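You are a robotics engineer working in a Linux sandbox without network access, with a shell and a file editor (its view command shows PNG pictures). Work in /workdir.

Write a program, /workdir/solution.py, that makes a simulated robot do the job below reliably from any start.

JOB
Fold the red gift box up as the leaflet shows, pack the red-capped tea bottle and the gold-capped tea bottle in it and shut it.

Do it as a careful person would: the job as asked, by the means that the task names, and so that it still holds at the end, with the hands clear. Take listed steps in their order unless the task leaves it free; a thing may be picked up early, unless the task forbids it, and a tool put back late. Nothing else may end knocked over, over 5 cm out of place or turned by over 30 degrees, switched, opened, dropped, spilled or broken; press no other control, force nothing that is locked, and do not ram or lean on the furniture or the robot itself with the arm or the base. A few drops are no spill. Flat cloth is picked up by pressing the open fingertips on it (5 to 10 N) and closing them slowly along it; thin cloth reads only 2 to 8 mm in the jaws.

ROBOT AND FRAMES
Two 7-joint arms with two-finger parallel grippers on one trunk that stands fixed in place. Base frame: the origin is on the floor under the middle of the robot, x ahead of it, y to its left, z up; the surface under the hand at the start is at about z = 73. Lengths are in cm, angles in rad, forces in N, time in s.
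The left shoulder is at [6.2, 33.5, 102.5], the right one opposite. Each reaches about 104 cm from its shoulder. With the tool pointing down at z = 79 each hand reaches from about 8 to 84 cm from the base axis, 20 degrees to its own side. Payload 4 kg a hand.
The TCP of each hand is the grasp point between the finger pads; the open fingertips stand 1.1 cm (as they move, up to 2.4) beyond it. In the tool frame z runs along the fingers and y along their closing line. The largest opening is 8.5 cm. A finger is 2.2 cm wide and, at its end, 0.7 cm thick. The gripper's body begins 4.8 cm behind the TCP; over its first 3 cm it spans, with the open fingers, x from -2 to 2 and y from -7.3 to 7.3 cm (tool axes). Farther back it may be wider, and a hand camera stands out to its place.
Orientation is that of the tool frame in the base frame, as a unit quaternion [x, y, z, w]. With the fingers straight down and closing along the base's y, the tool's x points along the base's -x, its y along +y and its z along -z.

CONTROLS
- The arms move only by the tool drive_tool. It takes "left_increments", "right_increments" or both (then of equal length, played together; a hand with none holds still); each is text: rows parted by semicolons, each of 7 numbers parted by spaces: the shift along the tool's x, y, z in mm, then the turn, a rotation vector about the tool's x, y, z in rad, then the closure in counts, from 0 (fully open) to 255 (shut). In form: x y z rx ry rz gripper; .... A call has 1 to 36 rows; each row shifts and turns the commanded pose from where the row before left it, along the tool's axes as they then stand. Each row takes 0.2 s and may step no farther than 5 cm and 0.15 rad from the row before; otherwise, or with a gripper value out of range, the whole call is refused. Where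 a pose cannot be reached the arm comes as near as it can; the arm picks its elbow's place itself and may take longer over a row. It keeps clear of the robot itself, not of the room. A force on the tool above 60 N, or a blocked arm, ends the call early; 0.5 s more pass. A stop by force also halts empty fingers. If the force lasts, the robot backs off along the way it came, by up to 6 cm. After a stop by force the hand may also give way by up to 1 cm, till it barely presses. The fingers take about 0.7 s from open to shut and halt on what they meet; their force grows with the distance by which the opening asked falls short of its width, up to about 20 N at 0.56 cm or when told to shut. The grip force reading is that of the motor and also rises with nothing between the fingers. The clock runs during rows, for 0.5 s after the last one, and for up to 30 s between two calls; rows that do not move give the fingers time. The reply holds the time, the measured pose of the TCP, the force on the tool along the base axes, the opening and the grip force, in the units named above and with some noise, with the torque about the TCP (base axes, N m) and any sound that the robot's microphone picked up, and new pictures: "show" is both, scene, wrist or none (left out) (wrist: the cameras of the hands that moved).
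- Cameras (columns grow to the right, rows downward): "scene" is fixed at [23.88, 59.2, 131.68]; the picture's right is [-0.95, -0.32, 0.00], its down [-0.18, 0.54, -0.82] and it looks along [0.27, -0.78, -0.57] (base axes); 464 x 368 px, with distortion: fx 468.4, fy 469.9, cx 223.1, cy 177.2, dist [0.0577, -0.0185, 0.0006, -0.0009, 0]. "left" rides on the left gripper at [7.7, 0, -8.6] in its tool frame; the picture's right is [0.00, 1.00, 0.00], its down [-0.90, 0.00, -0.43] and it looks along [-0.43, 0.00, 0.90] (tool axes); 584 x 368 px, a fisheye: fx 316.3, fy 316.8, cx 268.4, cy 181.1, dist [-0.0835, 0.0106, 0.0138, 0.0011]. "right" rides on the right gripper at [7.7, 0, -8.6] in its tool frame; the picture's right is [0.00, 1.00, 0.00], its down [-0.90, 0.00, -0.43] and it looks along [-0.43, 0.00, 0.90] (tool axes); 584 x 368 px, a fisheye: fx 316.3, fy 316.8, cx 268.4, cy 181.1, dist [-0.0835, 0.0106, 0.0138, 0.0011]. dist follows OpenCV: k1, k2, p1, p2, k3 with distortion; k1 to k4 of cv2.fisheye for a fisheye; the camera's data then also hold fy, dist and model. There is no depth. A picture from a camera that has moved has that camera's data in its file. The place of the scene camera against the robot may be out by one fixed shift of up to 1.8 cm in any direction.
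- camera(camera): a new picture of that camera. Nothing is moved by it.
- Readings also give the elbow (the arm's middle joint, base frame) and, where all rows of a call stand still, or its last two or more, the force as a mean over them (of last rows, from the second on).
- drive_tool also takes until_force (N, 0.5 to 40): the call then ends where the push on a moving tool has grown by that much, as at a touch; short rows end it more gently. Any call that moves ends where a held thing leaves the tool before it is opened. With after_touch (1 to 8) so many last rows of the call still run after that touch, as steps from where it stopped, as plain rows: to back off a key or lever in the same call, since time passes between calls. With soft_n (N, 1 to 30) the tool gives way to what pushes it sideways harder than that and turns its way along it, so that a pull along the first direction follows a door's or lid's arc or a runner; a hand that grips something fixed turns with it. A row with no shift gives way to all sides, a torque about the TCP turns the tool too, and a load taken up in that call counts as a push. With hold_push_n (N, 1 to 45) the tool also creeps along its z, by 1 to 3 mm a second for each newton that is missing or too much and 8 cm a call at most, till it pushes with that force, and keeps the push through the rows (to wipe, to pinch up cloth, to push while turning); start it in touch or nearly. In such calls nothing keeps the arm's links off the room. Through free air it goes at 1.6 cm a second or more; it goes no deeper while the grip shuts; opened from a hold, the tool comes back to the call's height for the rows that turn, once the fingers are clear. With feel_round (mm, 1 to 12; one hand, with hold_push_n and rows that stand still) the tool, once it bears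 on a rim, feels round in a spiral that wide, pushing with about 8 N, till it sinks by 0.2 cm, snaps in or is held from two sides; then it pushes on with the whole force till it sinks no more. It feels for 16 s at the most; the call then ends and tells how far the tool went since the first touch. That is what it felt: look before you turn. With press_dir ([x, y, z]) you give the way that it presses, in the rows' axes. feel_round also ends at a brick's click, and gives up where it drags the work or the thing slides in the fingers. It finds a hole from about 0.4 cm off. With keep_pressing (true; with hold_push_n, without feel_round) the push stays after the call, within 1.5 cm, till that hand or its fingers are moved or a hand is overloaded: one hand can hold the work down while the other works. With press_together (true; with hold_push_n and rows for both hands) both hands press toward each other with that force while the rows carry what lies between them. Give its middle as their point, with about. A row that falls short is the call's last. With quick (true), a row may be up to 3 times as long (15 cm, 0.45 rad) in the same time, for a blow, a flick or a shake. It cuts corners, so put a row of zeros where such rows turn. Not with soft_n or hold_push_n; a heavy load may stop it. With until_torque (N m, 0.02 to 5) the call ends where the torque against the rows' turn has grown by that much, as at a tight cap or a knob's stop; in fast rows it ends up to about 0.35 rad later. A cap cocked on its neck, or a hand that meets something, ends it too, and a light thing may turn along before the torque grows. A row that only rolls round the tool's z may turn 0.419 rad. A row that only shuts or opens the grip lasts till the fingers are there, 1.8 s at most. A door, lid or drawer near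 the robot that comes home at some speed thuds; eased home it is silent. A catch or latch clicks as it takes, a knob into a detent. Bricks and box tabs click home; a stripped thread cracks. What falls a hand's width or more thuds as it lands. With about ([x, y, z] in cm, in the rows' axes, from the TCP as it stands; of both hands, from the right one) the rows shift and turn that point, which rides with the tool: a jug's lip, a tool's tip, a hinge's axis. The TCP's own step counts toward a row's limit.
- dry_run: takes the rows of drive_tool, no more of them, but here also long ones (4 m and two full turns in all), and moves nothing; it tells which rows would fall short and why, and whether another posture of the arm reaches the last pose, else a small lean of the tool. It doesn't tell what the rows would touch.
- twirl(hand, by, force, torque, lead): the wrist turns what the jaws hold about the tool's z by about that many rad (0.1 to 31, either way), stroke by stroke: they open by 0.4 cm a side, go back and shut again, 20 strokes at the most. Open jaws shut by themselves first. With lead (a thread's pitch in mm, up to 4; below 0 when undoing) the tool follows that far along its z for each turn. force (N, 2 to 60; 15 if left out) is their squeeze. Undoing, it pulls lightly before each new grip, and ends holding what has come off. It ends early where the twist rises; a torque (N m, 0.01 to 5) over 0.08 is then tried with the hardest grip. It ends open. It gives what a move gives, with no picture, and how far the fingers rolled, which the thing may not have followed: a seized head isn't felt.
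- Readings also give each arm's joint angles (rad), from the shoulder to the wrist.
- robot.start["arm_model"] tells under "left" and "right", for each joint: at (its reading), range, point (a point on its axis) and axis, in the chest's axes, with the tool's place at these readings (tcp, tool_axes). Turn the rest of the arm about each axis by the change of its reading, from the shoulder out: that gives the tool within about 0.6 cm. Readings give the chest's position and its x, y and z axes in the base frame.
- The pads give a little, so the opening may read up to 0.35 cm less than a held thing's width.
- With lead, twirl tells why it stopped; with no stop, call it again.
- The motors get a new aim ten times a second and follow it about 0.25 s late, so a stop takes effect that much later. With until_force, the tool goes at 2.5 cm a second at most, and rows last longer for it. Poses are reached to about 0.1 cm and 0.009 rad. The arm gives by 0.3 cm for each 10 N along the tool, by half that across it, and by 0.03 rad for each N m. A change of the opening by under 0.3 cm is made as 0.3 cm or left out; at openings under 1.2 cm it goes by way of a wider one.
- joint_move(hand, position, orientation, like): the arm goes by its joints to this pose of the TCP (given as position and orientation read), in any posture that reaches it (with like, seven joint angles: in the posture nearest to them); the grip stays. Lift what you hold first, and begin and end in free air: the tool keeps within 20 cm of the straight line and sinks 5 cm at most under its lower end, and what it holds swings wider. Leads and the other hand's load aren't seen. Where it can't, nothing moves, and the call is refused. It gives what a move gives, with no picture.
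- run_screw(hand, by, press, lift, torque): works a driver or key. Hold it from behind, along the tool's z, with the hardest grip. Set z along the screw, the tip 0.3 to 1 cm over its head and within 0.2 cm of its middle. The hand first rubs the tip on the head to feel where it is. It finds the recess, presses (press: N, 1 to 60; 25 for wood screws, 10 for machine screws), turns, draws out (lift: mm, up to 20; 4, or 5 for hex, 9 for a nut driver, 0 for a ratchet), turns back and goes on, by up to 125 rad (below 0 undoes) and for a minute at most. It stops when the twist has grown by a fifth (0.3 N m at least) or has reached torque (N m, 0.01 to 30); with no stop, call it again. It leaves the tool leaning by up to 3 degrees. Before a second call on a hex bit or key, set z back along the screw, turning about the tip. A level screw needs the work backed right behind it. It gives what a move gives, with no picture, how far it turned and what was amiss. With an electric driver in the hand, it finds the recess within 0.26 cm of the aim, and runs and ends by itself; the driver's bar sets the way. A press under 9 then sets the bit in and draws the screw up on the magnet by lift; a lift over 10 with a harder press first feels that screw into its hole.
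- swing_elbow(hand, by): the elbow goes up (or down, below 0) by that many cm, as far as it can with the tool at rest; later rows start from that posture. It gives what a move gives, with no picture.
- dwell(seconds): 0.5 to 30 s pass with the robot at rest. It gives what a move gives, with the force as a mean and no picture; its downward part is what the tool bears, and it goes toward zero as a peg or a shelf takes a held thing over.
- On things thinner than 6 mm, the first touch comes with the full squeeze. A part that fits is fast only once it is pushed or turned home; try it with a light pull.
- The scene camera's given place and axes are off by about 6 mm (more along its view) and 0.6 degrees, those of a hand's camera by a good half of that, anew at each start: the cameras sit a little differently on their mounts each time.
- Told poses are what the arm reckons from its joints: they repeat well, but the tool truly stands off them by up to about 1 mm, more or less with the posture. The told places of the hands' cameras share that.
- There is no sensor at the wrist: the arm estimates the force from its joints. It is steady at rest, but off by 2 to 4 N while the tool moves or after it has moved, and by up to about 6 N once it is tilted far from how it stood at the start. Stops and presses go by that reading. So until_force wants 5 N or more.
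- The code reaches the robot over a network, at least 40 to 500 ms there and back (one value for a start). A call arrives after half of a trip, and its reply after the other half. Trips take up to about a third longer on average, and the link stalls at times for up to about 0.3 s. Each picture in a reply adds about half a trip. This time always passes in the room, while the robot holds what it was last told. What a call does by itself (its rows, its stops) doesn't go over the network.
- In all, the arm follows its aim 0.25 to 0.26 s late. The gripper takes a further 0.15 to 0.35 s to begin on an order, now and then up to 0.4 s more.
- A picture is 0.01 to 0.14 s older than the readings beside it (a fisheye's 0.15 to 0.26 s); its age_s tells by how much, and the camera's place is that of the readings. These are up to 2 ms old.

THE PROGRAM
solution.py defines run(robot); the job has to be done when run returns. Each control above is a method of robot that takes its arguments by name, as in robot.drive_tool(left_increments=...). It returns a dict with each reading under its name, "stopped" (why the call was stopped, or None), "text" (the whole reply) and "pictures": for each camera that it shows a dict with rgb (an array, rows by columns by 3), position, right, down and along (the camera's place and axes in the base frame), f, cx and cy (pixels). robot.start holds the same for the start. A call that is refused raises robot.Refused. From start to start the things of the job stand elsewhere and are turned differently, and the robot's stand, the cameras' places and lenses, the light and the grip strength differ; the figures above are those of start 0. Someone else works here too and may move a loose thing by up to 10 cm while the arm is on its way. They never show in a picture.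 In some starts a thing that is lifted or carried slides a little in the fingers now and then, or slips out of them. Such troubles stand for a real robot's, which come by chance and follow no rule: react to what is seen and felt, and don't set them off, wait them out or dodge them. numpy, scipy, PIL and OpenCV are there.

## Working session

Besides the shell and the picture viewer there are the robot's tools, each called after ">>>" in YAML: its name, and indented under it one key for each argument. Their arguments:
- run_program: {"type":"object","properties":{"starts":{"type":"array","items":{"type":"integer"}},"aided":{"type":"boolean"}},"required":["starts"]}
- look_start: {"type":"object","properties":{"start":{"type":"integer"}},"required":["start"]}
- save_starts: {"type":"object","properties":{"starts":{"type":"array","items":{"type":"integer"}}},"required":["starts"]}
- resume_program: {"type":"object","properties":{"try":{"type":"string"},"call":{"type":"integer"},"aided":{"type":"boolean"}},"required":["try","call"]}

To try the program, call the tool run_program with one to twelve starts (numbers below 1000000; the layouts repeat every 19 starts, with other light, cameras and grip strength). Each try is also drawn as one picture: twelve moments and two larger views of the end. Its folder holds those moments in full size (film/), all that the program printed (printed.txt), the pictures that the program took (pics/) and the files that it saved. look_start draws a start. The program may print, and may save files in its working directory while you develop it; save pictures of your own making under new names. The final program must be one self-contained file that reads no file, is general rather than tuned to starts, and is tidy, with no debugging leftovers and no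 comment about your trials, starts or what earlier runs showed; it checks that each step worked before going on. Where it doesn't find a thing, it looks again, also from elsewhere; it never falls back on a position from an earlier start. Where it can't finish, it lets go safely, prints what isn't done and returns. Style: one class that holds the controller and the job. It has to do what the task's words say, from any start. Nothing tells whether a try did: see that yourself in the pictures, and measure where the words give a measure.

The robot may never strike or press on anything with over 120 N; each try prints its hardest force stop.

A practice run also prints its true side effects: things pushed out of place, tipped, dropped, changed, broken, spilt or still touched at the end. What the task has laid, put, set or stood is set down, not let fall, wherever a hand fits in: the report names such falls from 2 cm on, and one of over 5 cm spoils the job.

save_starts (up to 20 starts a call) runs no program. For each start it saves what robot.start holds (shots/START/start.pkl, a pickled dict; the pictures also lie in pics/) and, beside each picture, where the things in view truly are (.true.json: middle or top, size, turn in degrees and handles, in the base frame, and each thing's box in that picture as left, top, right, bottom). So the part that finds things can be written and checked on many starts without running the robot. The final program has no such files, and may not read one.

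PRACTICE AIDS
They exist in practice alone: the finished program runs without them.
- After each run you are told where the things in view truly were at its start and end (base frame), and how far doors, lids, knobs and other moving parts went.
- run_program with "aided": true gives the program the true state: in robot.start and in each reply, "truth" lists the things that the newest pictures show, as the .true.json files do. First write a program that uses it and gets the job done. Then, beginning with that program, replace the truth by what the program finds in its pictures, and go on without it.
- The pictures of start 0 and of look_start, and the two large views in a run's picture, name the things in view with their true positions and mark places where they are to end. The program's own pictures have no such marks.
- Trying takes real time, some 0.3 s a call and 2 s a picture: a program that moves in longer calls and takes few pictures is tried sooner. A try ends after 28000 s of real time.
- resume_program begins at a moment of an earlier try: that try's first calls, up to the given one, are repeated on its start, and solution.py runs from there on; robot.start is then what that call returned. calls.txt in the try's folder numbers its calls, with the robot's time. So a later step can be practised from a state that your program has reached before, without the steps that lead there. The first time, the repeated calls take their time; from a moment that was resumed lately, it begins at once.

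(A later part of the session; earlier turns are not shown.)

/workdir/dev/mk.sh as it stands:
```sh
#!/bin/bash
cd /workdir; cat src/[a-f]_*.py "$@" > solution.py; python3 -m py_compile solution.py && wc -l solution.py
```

>>> run_program:
  starts: [1053,104]
  aided: true

```text
start 1053: the program ran to its end; ended at 1338 s after 475 calls; force stops 0; side effects: none; picture: runs/126_start1053/film.png
truly, at the start (base frame, cm): red gift box middle [40.4, 4.8, 73.1], turned -124.0 degrees; red-capped tea bottle middle [49.7, 31.7, 80.3], turned -123.0 degrees; red gift box inside top [40.7, 4.5, 73.3], turned -124.0 degrees; gold-capped tea bottle middle [38.1, -32.8, 80.3], turned 96.0 degrees; red bottle cap middle [49.7, 31.7, 87.2], turned -123.0 degrees; gold bottle cap middle [38.1, -32.8, 87.2], turned 96.0 degrees; red gift box left inner wall middle [51.9, 21.5, 73.1], turned to 0.0 degrees (shut 90.0, open 0.0); red gift box left wall top middle [49.8, 18.5, 73.1], turned to 0.0 degrees (shut 90.0, open 0.0); red gift box right lid wing middle [50.7, -15.7, 73.1], turned to 0.0 degrees (shut 90.0, open 0.0); red gift box left outer wall middle [47.7, 15.5, 73.1], turned to 0.0 degrees (shut 90.0, open 0.0); red gift box left front ear middle [39.2, 20.5, 73.1], turned to -0.0 degrees (shut 90.0, open 0.0); red gift box right back ear middle [41.6, -11.0, 73.1], turned to 0.0 degrees (shut 90.0, open 0.0); red gift box left back ear middle [55.5, 9.3, 73.1], turned to 0.0 degrees (shut 90.0, open 0.0); red gift box lid middle [56.8, -6.5, 73.1], turned to -0.0 degrees (shut 90.0, open 0.0); red gift box tuck flap middle [64.7, -11.9, 73.1], turned to -0.0 degrees (shut 90.0, open 0.0); red gift box back wall middle [48.7, -0.9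, 73.1], turned to -0.0 degrees (shut 90.0, open 0.0)
truly, at the end (base frame, cm): red gift box left wall top middle [51.1, 8.8, 79.9], turned to 90.2 degrees (shut 90.0, open 0.0); red gift box right wall top middle [50.1, -9.8, 79.9], turned to 86.2 degrees (shut 90.0, open 0.0); red gift box left lid wing middle [51.0, 8.0, 77.1], turned to 89.1 degrees (shut 90.0, open 0.0); red gift box left outer wall middle [51.1, 9.1, 76.5], turned to 89.6 degrees (shut 90.0, open 0.0); red gift box left inner wall middle [51.1, 8.4, 76.5], turned to 89.2 degrees (shut 90.0, open 0.0); red gift box right lid wing middle [50.1, -9.0, 77.1], turned to 89.1 degrees (shut 90.0, open 0.0); red gift box right outer wall middle [50.1, -10.1, 76.5], turned to 89.6 degrees (shut 90.0, open 0.0); red gift box right inner wall middle [50.1, -9.4, 76.6], turned to 93.2 degrees (shut 90.0, open 0.0); red gift box lid middle [50.6, -0.5, 79.6], turned to 90.9 degrees (shut 90.0, open 0.0); red gift box front wall middle [43.9, -0.1, 76.5], turned to 89.2 degrees (shut 90.0, open 0.0); red gift box back wall middle [57.2, -0.9, 76.5], turned to 91.1 degrees (shut 90.0, open 0.0)
truly, parts that move: red gift box left inner wall turns from 90 (shut) to 0 (open) degrees: 0 at the start, 0 to 150.8 on the way, 89.2 at the end; red gift box left wall top turns from 90 (shut) to 0 (open) degrees: 0 at the start, 0 to 90.3 on the way, 90.2 at the end; red gift box right lid wing turns from 90 (shut) to 0 (open) degrees: 0 at the start, 0 to 145.2 on the way, 89.1 at the end; red gift box left outer wall turns from 90 (shut) to 0 (open) degrees: 0 at the start, 0 to 90.5 on the way, 89.6 at the end; red gift box left front ear turns from 90 (shut) to 0 (open) degrees: -0 at the start, -2 to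 151.1 on the way, 89.6 at the end; red gift box right back ear turns from 90 (shut) to 0 (open) degrees: 0 at the start, -0.7 to 145.4 on the way, 89.6 at the end; red gift box left back ear turns from 90 (shut) to 0 (open) degrees: 0 at the start, -0.7 to 150.6 on the way, 89.6 at the end; red gift box lid turns from 90 (shut) to 0 (open) degrees: -0 at the start, -107.9 to 90.9 on the way, 90.9 at the end
The box is folded up, packed with both bottles and shut.
dazzled right {'left': array([0.9206947, 0.939031 , 0.9774685], dtype=float32), 'right': array([0.53158706, 0.53158706, 0.533261  ], dtype=float32)}

start 104: the program ran to its end; ended at 1173 s after 477 calls; force stops 0; side effects: none; picture: runs/126_start104/film.png
truly, at the start (base frame, cm): red gift box middle [42.7, 0.8, 73.1], turned -85.0 degrees; red-capped tea bottle middle [49.4, 37.6, 80.3], turned -170.0 degrees; red gift box inside top [43.1, 0.8, 73.3], turned -85.0 degrees; gold-capped tea bottle middle [70.6, -25.3, 80.3], turned -93.0 degrees; red bottle cap middle [49.4, 37.6, 87.2], turned -170.0 degrees; yellow lane tag middle [50.5, -72.7, 75.7], turned -90.0 degrees; tag rack middle [50.5, -81.5, 73.9], turned -90.0 degrees; red gift box left inner wall middle [40.8, 21.0, 73.1], turned to 0.0 degrees (shut 90.0, open 0.0); red gift box left wall top middle [41.2, 17.4, 73.1], turned to 0.0 degrees (shut 90.0, open 0.0); red gift box left back ear middle [51.4, 14.0, 73.1], turned to 0.0 degrees (shut 90.0, open 0.0); red gift box left outer wall middle [41.5, 13.7, 73.1], turned to 0.0 degrees (shut 90.0, open 0.0); red gift box left lid wing middle [61.7, 13.7, 73.1], turned to 0.0 degrees (shut 90.0, open 0.0); red gift box left front ear middle [31.7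, 12.1, 73.1], turned to -0.0 degrees (shut 90.0, open 0.0); red gift box back wall middle [52.8, 1.8, 73.1], turned to -0.0 degrees (shut 90.0, open 0.0); red gift box lid middle [62.6, 2.7, 73.1], turned to -0.0 degrees (shut 90.0, open 0.0); red gift box front wall middle [32.8, -0.2, 73.1], turned to 0.0 degrees (shut 90.0, open 0.0)
truly, at the end (base frame, cm): red gift box left wall top middle [51.4, 8.6, 79.9], turned to 86.4 degrees (shut 90.0, open 0.0); red gift box right wall top middle [50.7, -10.0, 79.9], turned to 87.4 degrees (shut 90.0, open 0.0); red gift box left lid wing middle [51.3, 7.8, 77.1], turned to 89.1 degrees (shut 90.0, open 0.0); red gift box left outer wall middle [51.4, 8.9, 76.5], turned to 89.6 degrees (shut 90.0, open 0.0); red gift box left inner wall middle [51.4, 8.2, 76.6], turned to 93.0 degrees (shut 90.0, open 0.0); red gift box right lid wing middle [50.7, -9.3, 77.1], turned to 89.1 degrees (shut 90.0, open 0.0); red gift box right outer wall middle [50.7, -10.4, 76.5], turned to 89.6 degrees (shut 90.0, open 0.0); red gift box right inner wall middle [50.7, -9.7, 76.6], turned to 91.9 degrees (shut 90.0, open 0.0); red gift box lid middle [51.0, -0.7, 79.6], turned to 90.9 degrees (shut 90.0, open 0.0); red gift box front wall middle [44.3, -0.5, 76.5], turned to 89.2 degrees (shut 90.0, open 0.0); red gift box back wall middle [57.7, -1.0, 76.5], turned to 91.1 degrees (shut 90.0, open 0.0)
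truly, parts that move: red gift box left inner wall turns from 90 (shut) to 0 (open) degrees: 0 at the start, -0.1 to 154.7 on the way, 93 at the end; red gift box left wall top turns from 90 (shut) to 0 (open) degrees: 0 at the start, 0 to 87.7 on the way, 86.4 at the end; red gift box left back ear turns from 90 (shut) to 0 (open) degrees: 0 at the start, 0 to 151.5 on the way, 89.6 at the end; red gift box left outer wall turns from 90 (shut) to 0 (open) degrees: 0 at the start, 0 to 90.5 on the way, 89.6 at the end; red gift box left lid wing turns from 90 (shut) to 0 (open) degrees: 0 at the start, -0.1 to 146.1 on the way, 89.1 at the end; red gift box left front ear turns from 90 (shut) to 0 (open) degrees: -0 at the start, -0 to 150.1 on the way, 89.6 at the end; red gift box back wall turns from 90 (shut) to 0 (open) degrees: -0 at the start, -0 to 133.7 on the way, 91.1 at the end; red gift box lid turns from 90 (shut) to 0 (open) degrees: -0 at the start, -108.2 to 90.9 on the way, 90.9 at the end
The box is folded up, packed with both bottles and shut.
dazzled right {'left': array([0.99099094, 1.0189013 , 1.1132076 ], dtype=float32), 'right': array([0.5493631, 0.5493631, 0.5923695], dtype=float32)}
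```

```bash
cd /workdir && dev/mk.sh && cmp solution.py dev/final_v4.py && echo clean && grep -nE 'open\(|pickle|truth|imwrite' solution.py; python3 -m pyflakes solution.py 2>&1 | head; diff dev/final_v3.py solution.py | grep '^>'
```

```text
1361 solution.py
clean
python3.13: No module named pyflakes
> CLIPPED = 250                                   # a colour value above this is overexposed
>         self.gains = {hand: np.ones(3) for hand in SIDE}    # factors for each camera's red, green and blue
>         self.dazzled = None                                 # the hand whose camera overexposes the table, if any
>             card = np.median(pixels[paleness <= np.percentile(paleness, 6)], axis=0)
>             self.gains[hand] = CARD_COLOUR / card
>             if card[0] > CLIPPED:
>                 self.gains[hand][0] = self.gains[hand][:2].min()
>         brighter = min(SIDE, key=lambda hand: self.gains[hand][0])
>         self.dazzled = brighter if self.gains[brighter][0] < .78 else None
> 
>     def channels(self, view):
>         """A view's balanced red, green and blue, and where red was clipped; there it is taken as of card or wood."""
>         image = cv2.GaussianBlur(np.asarray(view.lens['rgb'], np.float32), (0, 0), .7) + 1
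>         red, green, blue = cv2.split(image * self.gains[view.hand])
>         clipped, like_card = image[..., 0] > CLIPPED, (green < 100) & (blue > .77 * green)
>         return np.maximum(red, clipped * green * np.where(like_card, 2.55, 1.28)), green, blue
>             red, green, blue = self.channels(view)
>         for bottle in self.bottles.values():                    # what a bottle hides in every view counts as free
>             block = grid([-5, 5], [-5, 5], [0, BOTTLE_HEIGHT]) + [*bottle[:2], TABLE]
>             behind = np.array([sample(self.hull(view, block), seen) > 0 for view, seen in zip(views, pixels)])
>             free |= behind.any(axis=0) & (behind | (card == 0)).all(axis=0)
>         """A free spot for a bottle, to the side of where the box is worked on and beyond where the arms reach in."""
>         off = CELLS[..., :2] - [63, 45 * np.sign(self.bottles[name][1])]
>         cost = np.linalg.norm(off, axis=-1) + 3 * np.maximum(-off[..., 0], 0) + 5 * np.maximum(6 - self.room, 0)
>                 if view.hand == self.dazzled:                   # it shows the caps, but can't tell tea from the table
>                     weight *= .7 * (part is CAP)
>         found = score > (.1 if self.dazzled else .2)
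>         if found:
>         return found
>         self.map_table([view for view in views if view.hand != self.dazzled])
>             views = self.views()
>             if hand == self.dazzled:
>                 views += self.take(self.lookouts(hands=[OTHER[hand]]))
>             if not self.find_bottle(name, views, before, 13, 1 if lying else 1.4) or self.lying(name) != lying:
```

>>> run_program:
  starts: [1069,1070,1071,1072,1073,1074,1075,1076,1077,1078,1079,1080]

```text
start 1069: the program ran to its end; ended at 1147 s after 459 calls; force stops 0; side effects: none; picture: runs/127_start1069/film.png
truly, at the start (base frame, cm): red gift box middle [44.6, -0.3, 73.1], turned -62.0 degrees; red-capped tea bottle middle [37.5, 29.9, 80.3], turned -120.0 degrees; red gift box inside top [45.0, -0.1, 73.3], turned -62.0 degrees; gold-capped tea bottle middle [44.8, -33.6, 80.3], turned 114.0 degrees; red bottle cap middle [37.5, 29.9, 87.2], turned -120.0 degrees; gold bottle cap middle [44.8, -33.6, 87.2], turned 114.0 degrees; red gift box right inner wall middle [54.2, -18.2, 73.1], turned to 0.0 degrees (shut 90.0, open 0.0); red gift box right wall top middle [52.5, -15.0, 73.1], turned to 0.0 degrees (shut 90.0, open 0.0); red gift box right outer wall middle [50.8, -11.8, 73.1], turned to 0.0 degrees (shut 90.0, open 0.0); red gift box right front ear middle [41.7, -15.9, 73.1], turned to -0.0 degrees (shut 90.0, open 0.0); red gift box left back ear middle [47.5, 15.2, 73.1], turned to 0.0 degrees (shut 90.0, open 0.0); red gift box left lid wing middle [57.0, 18.9, 73.1], turned to 0.0 degrees (shut 90.0, open 0.0); red gift box left inner wall middle [35.0, 17.6, 73.1], turned to 0.0 degrees (shut 90.0, open 0.0); red gift box right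 back ear middle [59.2, -6.5, 73.1], turned to 0.0 degrees (shut 90.0, open 0.0); red gift box left wall top middle [36.7, 14.4, 73.1], turned to 0.0 degrees (shut 90.0, open 0.0); red gift box left outer wall middle [38.4, 11.1, 73.1], turned to 0.0 degrees (shut 90.0, open 0.0)
truly, at the end (base frame, cm): red gift box left wall top middle [50.9, 9.1, 79.9], turned to 90.0 degrees (shut 90.0, open 0.0); red gift box right wall top middle [50.4, -9.6, 79.9], turned to 86.8 degrees (shut 90.0, open 0.0); red gift box left lid wing middle [50.8, 8.3, 77.1], turned to 89.1 degrees (shut 90.0, open 0.0); red gift box left outer wall middle [50.9, 9.4, 76.5], turned to 89.6 degrees (shut 90.0, open 0.0); red gift box left inner wall middle [50.9, 8.7, 76.5], turned to 89.4 degrees (shut 90.0, open 0.0); red gift box right lid wing middle [50.4, -8.8, 77.1], turned to 89.1 degrees (shut 90.0, open 0.0); red gift box right outer wall middle [50.3, -9.9, 76.5], turned to 89.6 degrees (shut 90.0, open 0.0); red gift box right inner wall middle [50.4, -9.2, 76.6], turned to 92.6 degrees (shut 90.0, open 0.0); red gift box lid middle [50.6, -0.3, 79.6], turned to 90.9 degrees (shut 90.0, open 0.0); red gift box front wall middle [43.9, -0.1, 76.5], turned to 89.2 degrees (shut 90.0, open 0.0); red gift box back wall middle [57.2, -0.4, 76.5], turned to 91.1 degrees (shut 90.0, open 0.0)
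truly, parts that move: red gift box right inner wall turns from 90 (shut) to 0 (open) degrees: 0 at the start, 0 to 154.7 on the way, 92.6 at the end; red gift box right wall top turns from 90 (shut) to 0 (open) degrees: 0 at the start, 0 to 88.4 on the way, 86.8 at the end; red gift box right outer wall turns from 90 (shut) to 0 (open) degrees: 0 at the start, -0.1 to 90.5 on the way, 89.6 at the end; red gift box right front ear turns from 90 (shut) to 0 (open) degrees: -0 at the start, -0.3 to 147.1 on the way, 89.6 at the end; red gift box left back ear turns from 90 (shut) to 0 (open) degrees: 0 at the start, -0.1 to 150.3 on the way, 89.6 at the end; red gift box left lid wing turns from 90 (shut) to 0 (open) degrees: 0 at the start, 0 to 146.3 on the way, 89.1 at the end; red gift box left inner wall turns from 90 (shut) to 0 (open) degrees: 0 at the start, 0 to 147.4 on the way, 89.4 at the end; red gift box right back ear turns from 90 (shut) to 0 (open) degrees: 0 at the start, -0.1 to 148 on the way, 89.6 at the end
The box is folded up, packed with both bottles and shut.

start 1070: the program ran to its end; ended at 1175 s after 470 calls; force stops 0; side effects: none; picture: runs/127_start1070/film.png
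truly, at the start (base frame, cm): red gift box middle [38.4, -10.1, 73.1], turned -91.0 degrees; red-capped tea bottle middle [50.7, 30.4, 80.3], turned -56.0 degrees; red gift box inside top [38.8, -10.1, 73.3], turned -91.0 degrees; gold-capped tea bottle middle [49.0, -41.9, 80.3], turned 115.0 degrees; gold bottle cap middle [49.0, -41.9, 87.2], turned 115.0 degrees; red bottle cap middle [50.7, 30.4, 87.2], turned -56.0 degrees; red gift box right back ear middle [48.1, -22.7, 73.1], turned to 0.0 degrees (shut 90.0, open 0.0); red gift box right inner wall middle [38.0, -30.4, 73.1], turned to 0.0 degrees (shut 90.0, open 0.0); red gift box left back ear middle [48.6, 2.0, 73.1], turned to 0.0 degrees (shut 90.0, open 0.0); red gift box right lid wing middle [58.2, -21.6, 73.1], turned to 0.0 degrees (shut 90.0, open 0.0); red gift box left inner wall middle [38.9, 10.2, 73.1], turned to 0.0 degrees (shut 90.0, open 0.0); red gift box right wall top middle [38.0, -26.8, 73.1], turned to 0.0 degrees (shut 90.0, open 0.0); red gift box left lid wing middle [58.8, 0.4, 73.1], turned to 0.0 degrees (shut 90.0, open 0.0); red gift box left wall top middle [38.8, 6.6, 73.1], turned to 0.0 degrees (shut 90.0, open 0.0); red gift box right outer wall middle [38.1, -23.1, 73.1], turned to 0.0 degrees (shut 90.0, open 0.0); red gift box left outer wall middle [38.7, 2.9, 73.1], turned to 0.0 degrees (shut 90.0, open 0.0)
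truly, at the end (base frame, cm): red gift box left wall top middle [51.2, 9.1, 79.9], turned to 88.2 degrees (shut 90.0, open 0.0); red gift box right wall top middle [51.1, -9.5, 79.9], turned to 90.2 degrees (shut 90.0, open 0.0); red gift box left lid wing middle [51.2, 8.4, 77.1], turned to 89.1 degrees (shut 90.0, open 0.0); red gift box left outer wall middle [51.2, 9.5, 76.5], turned to 89.6 degrees (shut 90.0, open 0.0); red gift box left inner wall middle [51.2, 8.8, 76.6], turned to 91.2 degrees (shut 90.0, open 0.0); red gift box right lid wing middle [51.1, -8.7, 77.1], turned to 89.1 degrees (shut 90.0, open 0.0); red gift box right outer wall middle [51.1, -9.8, 76.5], turned to 89.6 degrees (shut 90.0, open 0.0); red gift box right inner wall middle [51.1, -9.1, 76.5], turned to 89.2 degrees (shut 90.0, open 0.0); red gift box lid middle [51.2, -0.2, 79.6], turned to 90.9 degrees (shut 90.0, open 0.0); red gift box front wall middle [44.4, -0.2, 76.5], turned to 89.3 degrees (shut 90.0, open 0.0); red gift box back wall middle [57.8, -0.2, 76.5], turned to 91.1 degrees (shut 90.0, open 0.0); gift box leaflet middle [84.1, -10.0, 86.3], turned -90.0 degrees; ice tube middle [46.0, 51.5, 76.3], turned -90.0 degrees
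truly, parts that move: red gift box right back ear turns from 90 (shut) to 0 (open) degrees: 0 at the start, -0.3 to 146.4 on the way, 89.6 at the end; red gift box right inner wall turns from 90 (shut) to 0 (open) degrees: 0 at the start, 0 to 154.6 on the way, 89.2 at the end; red gift box left back ear turns from 90 (shut) to 0 (open) degrees: 0 at the start, -0.3 to 149 on the way, 89.6 at the end; red gift box right lid wing turns from 90 (shut) to 0 (open) degrees: 0 at the start, -3 to 147.4 on the way, 89.1 at the end; red gift box left inner wall turns from 90 (shut) to 0 (open) degrees: 0 at the start, 0 to 154.6 on the way, 91.2 at the end; red gift box right wall top turns from 90 (shut) to 0 (open) degrees: 0 at the start, 0 to 91.8 on the way, 90.2 at the end; red gift box left lid wing turns from 90 (shut) to 0 (open) degrees: 0 at the start, 0 to 146.2 on the way, 89.1 at the end; red gift box left wall top turns from 90 (shut) to 0 (open) degrees: 0 at the start, 0 to 89.5 on the way, 88.2 at the end
The box is folded up, packed with both bottles and shut.

start 1071: the program ran to its end; ended at 1111 s after 466 calls; force stops 0; side effects: none; picture: runs/127_start1071/film.png
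truly, at the start (base frame, cm): red gift box middle [44.2, 6.7, 73.1], turned -89.0 degrees; red-capped tea bottle middle [60.7, 25.6, 80.3], turned 123.0 degrees; red gift box inside top [44.6, 6.7, 73.3], turned -89.0 degrees; gold-capped tea bottle middle [71.3, -30.5, 80.3], turned 16.0 degrees; red bottle cap middle [60.7, 25.6, 87.2], turned 123.0 degrees; yellow lane tag middle [50.5, -67.7, 75.7], turned -90.0 degrees; red gift box left wall top middle [43.8, 23.3, 73.1], turned to 0.0 degrees (shut 90.0, open 0.0); red gift box left inner wall middle [43.7, 27.0, 73.1], turned to 0.0 degrees (shut 90.0, open 0.0); red gift box left outer wall middle [43.9, 19.7, 73.1], turned to 0.0 degrees (shut 90.0, open 0.0); red gift box left back ear middle [53.9, 19.2, 73.1], turned to 0.0 degrees (shut 90.0, open 0.0); tag rack middle [50.5, -76.5, 73.9], turned -90.0 degrees; red gift box left front ear middle [34.0, 18.7, 73.1], turned to -0.0 degrees (shut 90.0, open 0.0); red gift box left lid wing middle [64.0, 18.2, 73.1], turned to 0.0 degrees (shut 90.0, open 0.0); red gift box back wall middle [54.3, 6.9, 73.1], turned to -0.0 degrees (shut 90.0, open 0.0); red gift box lid middle [64.2, 7.2, 73.1], turned to -0.0 degrees (shut 90.0, open 0.0); red gift box front wall middle [34.2, 6.4, 73.1], turned to 0.0 degrees (shut 90.0, open 0.0)
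truly, at the end (base frame, cm): red gift box left wall top middle [51.7, 8.6, 79.8], turned to 92.8 degrees (shut 90.0, open 0.0); red gift box right wall top middle [50.1, -10.0, 79.9], turned to 85.7 degrees (shut 90.0, open 0.0); red gift box left lid wing middle [51.6, 7.8, 77.1], turned to 89.1 degrees (shut 90.0, open 0.0); red gift box left outer wall middle [51.7, 9.0, 76.5], turned to 89.6 degrees (shut 90.0, open 0.0); red gift box left inner wall middle [51.6, 8.2, 76.5], turned to 86.6 degrees (shut 90.0, open 0.0); red gift box right lid wing middle [50.2, -9.2, 77.1], turned to 89.1 degrees (shut 90.0, open 0.0); red gift box right outer wall middle [50.1, -10.3, 76.5], turned to 89.6 degrees (shut 90.0, open 0.0); red gift box right inner wall middle [50.2, -9.6, 76.6], turned to 93.7 degrees (shut 90.0, open 0.0); red gift box lid middle [50.9, -0.7, 79.6], turned to 90.9 degrees (shut 90.0, open 0.0); red gift box front wall middle [44.2, -0.1, 76.5], turned to 89.2 degrees (shut 90.0, open 0.0); red gift box back wall middle [57.5, -1.2, 76.5], turned to 91.1 degrees (shut 90.0, open 0.0)
truly, parts that move: red gift box left wall top turns from 90 (shut) to 0 (open) degrees: 0 at the start, 0 to 94.1 on the way, 92.8 at the end; red gift box left inner wall turns from 90 (shut) to 0 (open) degrees: 0 at the start, 0 to 154.6 on the way, 86.6 at the end; red gift box left outer wall turns from 90 (shut) to 0 (open) degrees: 0 at the start, 0 to 90.5 on the way, 89.6 at the end; red gift box left back ear turns from 90 (shut) to 0 (open) degrees: 0 at the start, -0.1 to 149.9 on the way, 89.6 at the end; red gift box left front ear turns from 90 (shut) to 0 (open) degrees: -0 at the start, -0 to 150.5 on the way, 89.6 at the end; red gift box left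 lid wing turns from 90 (shut) to 0 (open) degrees: 0 at the start, 0 to 145 on the way, 89.1 at the end; red gift box back wall turns from 90 (shut) to 0 (open) degrees: -0 at the start, -0 to 134.2 on the way, 91.1 at the end; red gift box lid turns from 90 (shut) to 0 (open) degrees: -0 at the start, -108.5 to 90.9 on the way, 90.9 at the end
The box is folded up, packed with both bottles and shut.

start 1072: the program ran to its end; ended at 1131 s after 457 calls; force stops 0; side effects: none; picture: runs/127_start1072/film.png
truly, at the start (base frame, cm): red gift box middle [40.4, 4.7, 73.1], turned -124.0 degrees; red-capped tea bottle middle [49.7, 31.6, 80.3], turned -123.0 degrees; red gift box inside top [40.7, 4.5, 73.3], turned -124.0 degrees; gold-capped tea bottle middle [38.1, -32.8, 80.3], turned 96.0 degrees; red bottle cap middle [49.7, 31.6, 87.2], turned -123.0 degrees; gold bottle cap middle [38.1, -32.8, 87.2], turned 96.0 degrees; red gift box right lid wing middle [50.7, -15.7, 73.1], turned to 0.0 degrees (shut 90.0, open 0.0); red gift box right back ear middle [41.6, -11.0, 73.1], turned to 0.0 degrees (shut 90.0, open 0.0); red gift box lid middle [56.8, -6.6, 73.1], turned to -0.0 degrees (shut 90.0, open 0.0); red gift box tuck flap middle [64.7, -11.9, 73.1], turned to -0.0 degrees (shut 90.0, open 0.0); red gift box left wall top middle [49.8, 18.5, 73.1], turned to 0.0 degrees (shut 90.0, open 0.0); red gift box left inner wall middle [51.9, 21.5, 73.1], turned to 0.0 degrees (shut 90.0, open 0.0); red gift box back wall middle [48.7, -1.0, 73.1], turned to -0.0 degrees (shut 90.0, open 0.0); red gift box left outer wall middle [47.8, 15.5, 73.1], turned to 0.0 degrees (shut 90.0, open 0.0); red gift box left front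 ear middle [39.2, 20.5, 73.1], turned to -0.0 degrees (shut 90.0, open 0.0); red gift box left back ear middle [55.5, 9.3, 73.1], turned to 0.0 degrees (shut 90.0, open 0.0)
truly, at the end (base frame, cm): red gift box left wall top middle [51.3, 8.9, 79.8], turned to 92.9 degrees (shut 90.0, open 0.0); red gift box right wall top middle [50.1, -9.7, 79.9], turned to 88.8 degrees (shut 90.0, open 0.0); red gift box left lid wing middle [51.3, 8.1, 77.1], turned to 89.1 degrees (shut 90.0, open 0.0); red gift box left outer wall middle [51.3, 9.2, 76.5], turned to 89.6 degrees (shut 90.0, open 0.0); red gift box left inner wall middle [51.3, 8.5, 76.5], turned to 86.5 degrees (shut 90.0, open 0.0); red gift box right lid wing middle [50.1, -8.9, 77.1], turned to 89.1 degrees (shut 90.0, open 0.0); red gift box right outer wall middle [50.1, -10.0, 76.5], turned to 89.6 degrees (shut 90.0, open 0.0); red gift box right inner wall middle [50.1, -9.3, 76.6], turned to 90.6 degrees (shut 90.0, open 0.0); red gift box lid middle [50.7, -0.4, 79.6], turned to 90.9 degrees (shut 90.0, open 0.0); red gift box front wall middle [44.0, 0.0, 76.5], turned to 89.2 degrees (shut 90.0, open 0.0); red gift box back wall middle [57.3, -0.8, 76.5], turned to 91.1 degrees (shut 90.0, open 0.0); gift box leaflet middle [84.8, -0.4, 86.3], turned -90.0 degrees
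truly, parts that move: red gift box right lid wing turns from 90 (shut) to 0 (open) degrees: 0 at the start, -2.3 to 147.1 on the way, 89.1 at the end; red gift box right back ear turns from 90 (shut) to 0 (open) degrees: 0 at the start, -0.5 to 147 on the way, 89.6 at the end; red gift box lid turns from 90 (shut) to 0 (open) degrees: -0 at the start, -108.3 to 90.9 on the way, 90.9 at the end; red gift box tuck flap turns from 90 (shut) to 0 (open) degrees: -0 at the start, -0.6 to 142.4 on the way, 88.8 at the end; red gift box left wall top turns from 90 (shut) to 0 (open) degrees: 0 at the start, 0 to 93 on the way, 92.9 at the end; red gift box left inner wall turns from 90 (shut) to 0 (open) degrees: 0 at the start, 0 to 152.9 on the way, 86.5 at the end; red gift box back wall turns from 90 (shut) to 0 (open) degrees: -0 at the start, -0 to 134.6 on the way, 91.1 at the end; red gift box left outer wall turns from 90 (shut) to 0 (open) degrees: 0 at the start, 0 to 90.5 on the way, 89.6 at the end
The box is folded up, packed with both bottles and shut.

start 1073: the program ran to its end; ended at 1160 s after 466 calls; force stops 0; side effects: none; picture: runs/127_start1073/film.png
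truly, at the start (base frame, cm): red gift box middle [42.7, 0.8, 73.1], turned -85.0 degrees; red-capped tea bottle middle [49.4, 37.6, 80.3], turned -170.0 degrees; red gift box inside top [43.1, 0.8, 73.3], turned -85.0 degrees; gold-capped tea bottle middle [70.5, -25.3, 80.3], turned -93.0 degrees; red bottle cap middle [49.4, 37.6, 87.2], turned -170.0 degrees; red gift box left inner wall middle [40.8, 21.0, 73.1], turned to 0.0 degrees (shut 90.0, open 0.0); red gift box left back ear middle [51.5, 14.0, 73.1], turned to 0.0 degrees (shut 90.0, open 0.0); red gift box left wall top middle [41.2, 17.4, 73.1], turned to 0.0 degrees (shut 90.0, open 0.0); yellow lane tag middle [50.5, -72.7, 75.7], turned -90.0 degrees; red gift box left outer wall middle [41.5, 13.7, 73.1], turned to 0.0 degrees (shut 90.0, open 0.0); red gift box left lid wing middle [61.7, 13.6, 73.1], turned to 0.0 degrees (shut 90.0, open 0.0); red gift box left front ear middle [31.7, 12.1, 73.1], turned to -0.0 degrees (shut 90.0, open 0.0); red gift box back wall middle [52.8, 1.7, 73.1], turned to -0.0 degrees (shut 90.0, open 0.0); tag rack middle [50.5, -81.5, 73.9], turned -90.0 degrees; red gift box lid middle [62.6, 2.7, 73.1], turned to -0.0 degrees (shut 90.0, open 0.0); red gift box front wall middle [32.8, -0.2, 73.1], turned to 0.0 degrees (shut 90.0, open 0.0)
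truly, at the end (base frame, cm): red gift box left wall top middle [51.3, 9.3, 79.8], turned to 92.9 degrees (shut 90.0, open 0.0); red gift box right wall top middle [50.2, -9.4, 79.9], turned to 88.0 degrees (shut 90.0, open 0.0); red gift box left lid wing middle [51.2, 8.5, 77.1], turned to 89.1 degrees (shut 90.0, open 0.0); red gift box left outer wall middle [51.3, 9.6, 76.5], turned to 89.6 degrees (shut 90.0, open 0.0); red gift box left inner wall middle [51.3, 8.9, 76.5], turned to 86.5 degrees (shut 90.0, open 0.0); red gift box right lid wing middle [50.2, -8.6, 77.1], turned to 89.1 degrees (shut 90.0, open 0.0); red gift box right outer wall middle [50.2, -9.7, 76.5], turned to 89.6 degrees (shut 90.0, open 0.0); red gift box right inner wall middle [50.2, -9.0, 76.6], turned to 91.4 degrees (shut 90.0, open 0.0); red gift box lid middle [50.8, -0.1, 79.6], turned to 90.9 degrees (shut 90.0, open 0.0); red gift box front wall middle [44.0, 0.3, 76.5], turned to 89.2 degrees (shut 90.0, open 0.0); red gift box back wall middle [57.4, -0.4, 76.5], turned to 91.1 degrees (shut 90.0, open 0.0)
truly, parts that move: red gift box left inner wall turns from 90 (shut) to 0 (open) degrees: 0 at the start, 0 to 154.7 on the way, 86.5 at the end; red gift box left back ear turns from 90 (shut) to 0 (open) degrees: 0 at the start, -0.2 to 151.4 on the way, 89.6 at the end; red gift box left wall top turns from 90 (shut) to 0 (open) degrees: 0 at the start, 0 to 93 on the way, 92.9 at the end; red gift box left outer wall turns from 90 (shut) to 0 (open) degrees: 0 at the start, 0 to 90.5 on the way, 89.6 at the end; red gift box left lid wing turns from 90 (shut) to 0 (open) degrees: 0 at the start, 0 to 142.9 on the way, 89.1 at the end; red gift box left front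 ear turns from 90 (shut) to 0 (open) degrees: -0 at the start, -0 to 149.9 on the way, 89.6 at the end; red gift box back wall turns from 90 (shut) to 0 (open) degrees: -0 at the start, -0 to 134.3 on the way, 91.1 at the end; red gift box lid turns from 90 (shut) to 0 (open) degrees: -0 at the start, -108.1 to 90.9 on the way, 90.9 at the end
The box is folded up, packed with both bottles and shut.

start 1074: the program ran to its end; ended at 1214 s after 456 calls; force stops 0; side effects: none; picture: runs/127_start1074/film.png
truly, at the start (base frame, cm): red gift box middle [50.4, 1.8, 73.1], turned -123.0 degrees; red-capped tea bottle middle [41.1, 30.9, 80.3], turned 153.0 degrees; red gift box inside top [50.7, 1.6, 73.3], turned -123.0 degrees; gold-capped tea bottle middle [62.4, -30.9, 80.3], turned 143.0 degrees; red bottle cap middle [41.1, 30.9, 87.2], turned 153.0 degrees; red gift box left front ear middle [48.9, 17.5, 73.1], turned to -0.0 degrees (shut 90.0, open 0.0); red gift box left outer wall middle [57.6, 12.6, 73.1], turned to 0.0 degrees (shut 90.0, open 0.0); red gift box left wall top middle [59.6, 15.7, 73.1], turned to 0.0 degrees (shut 90.0, open 0.0); red gift box left inner wall middle [61.6, 18.7, 73.1], turned to 0.0 degrees (shut 90.0, open 0.0); yellow lane tag middle [55.5, -72.7, 75.7], turned -90.0 degrees; red gift box front wall middle [42.0, 7.3, 73.1], turned to 0.0 degrees (shut 90.0, open 0.0); red gift box left back ear middle [65.5, 6.6, 73.1], turned to 0.0 degrees (shut 90.0, open 0.0); tag rack middle [55.5, -81.5, 73.9], turned -90.0 degrees; red gift box back wall middle [58.8, -3.8, 73.1], turned to -0.0 degrees (shut 90.0, open 0.0); red gift box right front ear middle [35.3, -3.0, 73.1], turned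 to -0.0 degrees (shut 90.0, open 0.0); red gift box right outer wall middle [43.2, -9.1, 73.1], turned to 0.0 degrees (shut 90.0, open 0.0)
truly, at the end (base frame, cm): red gift box left wall top middle [51.1, 8.9, 79.9], turned to 87.2 degrees (shut 90.0, open 0.0); red gift box right wall top middle [50.7, -9.8, 79.9], turned to 88.3 degrees (shut 90.0, open 0.0); red gift box left lid wing middle [51.0, 8.1, 77.1], turned to 89.1 degrees (shut 90.0, open 0.0); red gift box left outer wall middle [51.1, 9.2, 76.5], turned to 89.6 degrees (shut 90.0, open 0.0); red gift box left inner wall middle [51.0, 8.5, 76.6], turned to 92.2 degrees (shut 90.0, open 0.0); red gift box right lid wing middle [50.7, -9.0, 77.1], turned to 89.1 degrees (shut 90.0, open 0.0); red gift box right outer wall middle [50.7, -10.1, 76.5], turned to 89.6 degrees (shut 90.0, open 0.0); red gift box right inner wall middle [50.7, -9.4, 76.6], turned to 91.1 degrees (shut 90.0, open 0.0); red gift box lid middle [50.9, -0.5, 79.6], turned to 90.9 degrees (shut 90.0, open 0.0); red gift box front wall middle [44.2, -0.3, 76.5], turned to 89.2 degrees (shut 90.0, open 0.0); red gift box back wall middle [57.5, -0.6, 76.5], turned to 91.1 degrees (shut 90.0, open 0.0)
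truly, parts that move: red gift box left front ear turns from 90 (shut) to 0 (open) degrees: -0 at the start, -0 to 151.6 on the way, 89.6 at the end; red gift box left outer wall turns from 90 (shut) to 0 (open) degrees: 0 at the start, 0 to 90.5 on the way, 89.6 at the end; red gift box left wall top turns from 90 (shut) to 0 (open) degrees: 0 at the start, 0 to 88.5 on the way, 87.2 at the end; red gift box left inner wall turns from 90 (shut) to 0 (open) degrees: 0 at the start, 0 to 150.7 on the way, 92.2 at the end; red gift box front wall turns from 90 (shut) to 0 (open) degrees: 0 at the start, 0 to 133.8 on the way, 89.2 at the end; red gift box left back ear turns from 90 (shut) to 0 (open) degrees: 0 at the start, -0.1 to 148.9 on the way, 89.6 at the end; red gift box back wall turns from 90 (shut) to 0 (open) degrees: -0 at the start, -0.4 to 134.2 on the way, 91.1 at the end; red gift box right front ear turns from 90 (shut) to 0 (open) degrees: -0 at the start, -0 to 148.9 on the way, 89.6 at the end
The box is folded up, packed with both bottles and shut.

start 1075: the program ran to its end; ended at 1214 s after 456 calls; force stops 0; side effects: none; picture: runs/127_start1075/film.png
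truly, at the start (base frame, cm): red gift box middle [49.8, -4.1, 73.1], turned -116.0 degrees; red-capped tea bottle middle [54.5, 37.9, 80.3], turned 107.0 degrees; red gift box inside top [50.2, -4.2, 73.3], turned -116.0 degrees; gold-capped tea bottle middle [73.8, -32.1, 80.3], turned -180.0 degrees; red bottle cap middle [54.5, 37.9, 87.2], turned 107.0 degrees; red gift box right inner wall middle [41.0, -22.4, 73.1], turned to 0.0 degrees (shut 90.0, open 0.0); red gift box right wall top middle [42.6, -19.1, 73.1], turned to 0.0 degrees (shut 90.0, open 0.0); red gift box right back ear middle [53.4, -19.5, 73.1], turned to 0.0 degrees (shut 90.0, open 0.0); red gift box left front ear middle [46.2, 11.4, 73.1], turned to -0.0 degrees (shut 90.0, open 0.0); red gift box right outer wall middle [44.2, -15.8, 73.1], turned to 0.0 degrees (shut 90.0, open 0.0); red gift box left inner wall middle [58.7, 14.2, 73.1], turned to 0.0 degrees (shut 90.0, open 0.0); gold bottle cap middle [73.8, -32.1, 87.2], turned -180.0 degrees; red gift box left wall top middle [57.1, 11.0, 73.1], turned to 0.0 degrees (shut 90.0, open 0.0); red gift box left outer wall middle [55.5, 7.7, 73.1], turned to 0.0 degrees (shut 90.0, open 0.0); red gift box right lid wing middle [63.1, -22.7, 73.1], turned to 0.0 degrees (shut 90.0, open 0.0); red gift box right front ear middle [35.5, -10.8, 73.1], turned to -0.0 degrees (shut 90.0, open 0.0)
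truly, at the end (base frame, cm): red gift box left wall top middle [51.1, 9.1, 79.9], turned to 86.6 degrees (shut 90.0, open 0.0); red gift box right wall top middle [50.8, -9.6, 79.9], turned to 85.6 degrees (shut 90.0, open 0.0); red gift box left lid wing middle [51.1, 8.3, 77.1], turned to 89.1 degrees (shut 90.0, open 0.0); red gift box left outer wall middle [51.1, 9.4, 76.5], turned to 89.6 degrees (shut 90.0, open 0.0); red gift box left inner wall middle [51.1, 8.7, 76.6], turned to 92.8 degrees (shut 90.0, open 0.0); red gift box right lid wing middle [50.8, -8.8, 77.1], turned to 89.1 degrees (shut 90.0, open 0.0); red gift box right outer wall middle [50.8, -9.9, 76.5], turned to 89.6 degrees (shut 90.0, open 0.0); red gift box right inner wall middle [50.8, -9.2, 76.6], turned to 93.8 degrees (shut 90.0, open 0.0); red gift box lid middle [51.0, -0.3, 79.6], turned to 90.9 degrees (shut 90.0, open 0.0); red gift box front wall middle [44.2, -0.2, 76.5], turned to 89.2 degrees (shut 90.0, open 0.0); red gift box back wall middle [57.6, -0.4, 76.5], turned to 91.1 degrees (shut 90.0, open 0.0)
truly, parts that move: red gift box right inner wall turns from 90 (shut) to 0 (open) degrees: 0 at the start, 0 to 154.6 on the way, 93.8 at the end; red gift box right wall top turns from 90 (shut) to 0 (open) degrees: 0 at the start, 0 to 87 on the way, 85.6 at the end; red gift box right back ear turns from 90 (shut) to 0 (open) degrees: 0 at the start, -0.7 to 147.5 on the way, 89.6 at the end; red gift box left front ear turns from 90 (shut) to 0 (open) degrees: -0 at the start, -0.2 to 150 on the way, 89.6 at the end; red gift box right outer wall turns from 90 (shut) to 0 (open) degrees: 0 at the start, 0 to 90.5 on the way, 89.6 at the end; red gift box left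 inner wall turns from 90 (shut) to 0 (open) degrees: 0 at the start, 0 to 153.6 on the way, 92.8 at the end; red gift box left wall top turns from 90 (shut) to 0 (open) degrees: 0 at the start, 0 to 87.9 on the way, 86.6 at the end; red gift box left outer wall turns from 90 (shut) to 0 (open) degrees: 0 at the start, 0 to 90.5 on the way, 89.6 at the end
The box is folded up, packed with both bottles and shut.

start 1076: the program ran to its end; ended at 1173 s after 458 calls; force stops 0; side effects: none; picture: runs/127_start1076/film.png
truly, at the start (base frame, cm): red gift box middle [41.5, 5.1, 73.1], turned -87.0 degrees; red-capped tea bottle middle [52.2, 29.6, 80.3], turned 90.0 degrees; red gift box inside top [41.9, 5.2, 73.3], turned -87.0 degrees; gold-capped tea bottle middle [59.8, -26.5, 80.3], turned 177.0 degrees; red bottle cap middle [52.2, 29.6, 87.2], turned 90.0 degrees; gold bottle cap middle [59.8, -26.5, 87.2], turned 177.0 degrees; red gift box left back ear middle [50.8, 17.9, 73.1], turned to 0.0 degrees (shut 90.0, open 0.0); red gift box left lid wing middle [61.0, 17.1, 73.1], turned to 0.0 degrees (shut 90.0, open 0.0); red gift box left inner wall middle [40.5, 25.4, 73.1], turned to 0.0 degrees (shut 90.0, open 0.0); red gift box left wall top middle [40.7, 21.8, 73.1], turned to 0.0 degrees (shut 90.0, open 0.0); red gift box left outer wall middle [40.9, 18.1, 73.1], turned to 0.0 degrees (shut 90.0, open 0.0); red gift box right inner wall middle [42.5, -15.2, 73.1], turned to 0.0 degrees (shut 90.0, open 0.0); red gift box lid middle [61.4, 6.1, 73.1], turned to -0.0 degrees (shut 90.0, open 0.0); red gift box back wall middle [51.5, 5.6, 73.1], turned to -0.0 degrees (shut 90.0, open 0.0); red gift box right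 wall top middle [42.3, -11.5, 73.1], turned to 0.0 degrees (shut 90.0, open 0.0); red gift box right back ear middle [52.0, -6.7, 73.1], turned to 0.0 degrees (shut 90.0, open 0.0)
truly, at the end (base frame, cm): red gift box left wall top middle [51.3, 9.0, 79.9], turned to 86.4 degrees (shut 90.0, open 0.0); red gift box right wall top middle [50.9, -9.6, 79.9], turned to 86.1 degrees (shut 90.0, open 0.0); red gift box left lid wing middle [51.3, 8.3, 77.1], turned to 89.1 degrees (shut 90.0, open 0.0); red gift box left outer wall middle [51.3, 9.4, 76.5], turned to 89.6 degrees (shut 90.0, open 0.0); red gift box left inner wall middle [51.3, 8.7, 76.6], turned to 93.0 degrees (shut 90.0, open 0.0); red gift box right lid wing middle [50.9, -8.8, 77.1], turned to 89.1 degrees (shut 90.0, open 0.0); red gift box right outer wall middle [50.9, -9.9, 76.5], turned to 89.6 degrees (shut 90.0, open 0.0); red gift box right inner wall middle [50.9, -9.2, 76.6], turned to 93.3 degrees (shut 90.0, open 0.0); red gift box lid middle [51.1, -0.3, 79.6], turned to 90.9 degrees (shut 90.0, open 0.0); red gift box front wall middle [44.4, -0.1, 76.5], turned to 89.2 degrees (shut 90.0, open 0.0); red gift box back wall middle [57.7, -0.4, 76.5], turned to 91.1 degrees (shut 90.0, open 0.0); gift box leaflet middle [84.5, 0.9, 86.3], turned -91.0 degrees
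truly, parts that move: red gift box left back ear turns from 90 (shut) to 0 (open) degrees: 0 at the start, -0.1 to 151.4 on the way, 89.6 at the end; red gift box left lid wing turns from 90 (shut) to 0 (open) degrees: 0 at the start, 0 to 144.9 on the way, 89.1 at the end; red gift box left inner wall turns from 90 (shut) to 0 (open) degrees: 0 at the start, 0 to 154.6 on the way, 93 at the end; red gift box left wall top turns from 90 (shut) to 0 (open) degrees: 0 at the start, 0 to 87.7 on the way, 86.4 at the end; red gift box left outer wall turns from 90 (shut) to 0 (open) degrees: 0 at the start, 0 to 90.5 on the way, 89.6 at the end; red gift box right inner wall turns from 90 (shut) to 0 (open) degrees: 0 at the start, 0 to 154.6 on the way, 93.3 at the end; red gift box lid turns from 90 (shut) to 0 (open) degrees: -0 at the start, -107.8 to 90.9 on the way, 90.9 at the end; red gift box back wall turns from 90 (shut) to 0 (open) degrees: -0 at the start, -0 to 134.2 on the way, 91.1 at the end
The box is folded up, packed with both bottles and shut.

start 1077: the program ran to its end; ended at 1122 s after 459 calls; force stops 0; side effects: none; picture: runs/127_start1077/film.png
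truly, at the start (base frame, cm): red gift box middle [51.6, -1.8, 73.1], turned -124.0 degrees; red-capped tea bottle middle [73.8, 23.2, 80.3], turned -74.0 degrees; red gift box inside top [51.9, -2.0, 73.3], turned -124.0 degrees; gold-capped tea bottle middle [68.3, -30.6, 80.3], turned 96.0 degrees; red tasting sign middle [47.0, 57.0, 77.4], turned -90.0 degrees; tap collar middle [41.8, 65.0, 74.5], turned -90.0 degrees; tap button middle [41.5, 58.7, 74.8], turned -90.0 degrees; drying board middle [44.0, 65.5, 74.2], turned -90.0 degrees; tap plunger middle [41.8, 76.5, 76.7], turned -90.0 degrees; ice tube middle [56.0, 56.5, 76.3], turned -90.0 degrees; yellow lane tag middle [55.5, -77.7, 75.7], turned -90.0 degrees; dispenser lid middle [63.5, 71.5, 74.6], turned -90.0 degrees; ice tube cap middle [64.5, 56.5, 73.8], turned -90.0 degrees; tag rack middle [55.5, -86.5, 73.9], turned -90.0 degrees
truly, at the end (base frame, cm): red gift box left wall top middle [50.9, 9.2, 79.9], turned to 88.0 degrees (shut 90.0, open 0.0); red gift box right wall top middle [51.0, -9.5, 79.9], turned to 85.7 degrees (shut 90.0, open 0.0); red gift box left lid wing middle [50.9, 8.4, 77.1], turned to 89.1 degrees (shut 90.0, open 0.0); red gift box left outer wall middle [50.9, 9.5, 76.5], turned to 89.6 degrees (shut 90.0, open 0.0); red gift box left inner wall middle [50.9, 8.8, 76.6], turned to 91.4 degrees (shut 90.0, open 0.0); red gift box right lid wing middle [51.0, -8.7, 77.1], turned to 89.1 degrees (shut 90.0, open 0.0); red gift box right outer wall middle [51.0, -9.8, 76.5], turned to 89.6 degrees (shut 90.0, open 0.0); red gift box right inner wall middle [51.0, -9.1, 76.6], turned to 93.7 degrees (shut 90.0, open 0.0); red gift box lid middle [51.0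, -0.1, 79.6], turned to 90.9 degrees (shut 90.0, open 0.0); red gift box front wall middle [44.2, -0.2, 76.5], turned to 89.2 degrees (shut 90.0, open 0.0); red gift box back wall middle [57.6, -0.1, 76.5], turned to 91.1 degrees (shut 90.0, open 0.0)
truly, parts that move: red gift box left front ear turns from 90 (shut) to 0 (open) degrees: -0 at the start, -0 to 150.2 on the way, 89.6 at the end; red gift box front wall turns from 90 (shut) to 0 (open) degrees: 0 at the start, 0 to 133.5 on the way, 89.2 at the end; red gift box left outer wall turns from 90 (shut) to 0 (open) degrees: 0 at the start, 0 to 90.5 on the way, 89.6 at the end; red gift box left wall top turns from 90 (shut) to 0 (open) degrees: 0 at the start, 0 to 89.3 on the way, 88 at the end; red gift box left inner wall turns from 90 (shut) to 0 (open) degrees: 0 at the start, 0 to 154.6 on the way, 91.4 at the end; red gift box right front ear turns from 90 (shut) to 0 (open) degrees: -0 at the start, -0 to 148.2 on the way, 89.6 at the end; red gift box left back ear turns from 90 (shut) to 0 (open) degrees: 0 at the start, -0.2 to 149 on the way, 89.6 at the end; red gift box right back ear turns from 90 (shut) to 0 (open) degrees: 0 at the start, -0.3 to 146.7 on the way, 89.6 at the end
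The box is folded up, packed with both bottles and shut.

start 1078: the program ran to its end; ended at 1189 s after 478 calls; force stops 0; side effects: none; picture: runs/127_start1078/film.png
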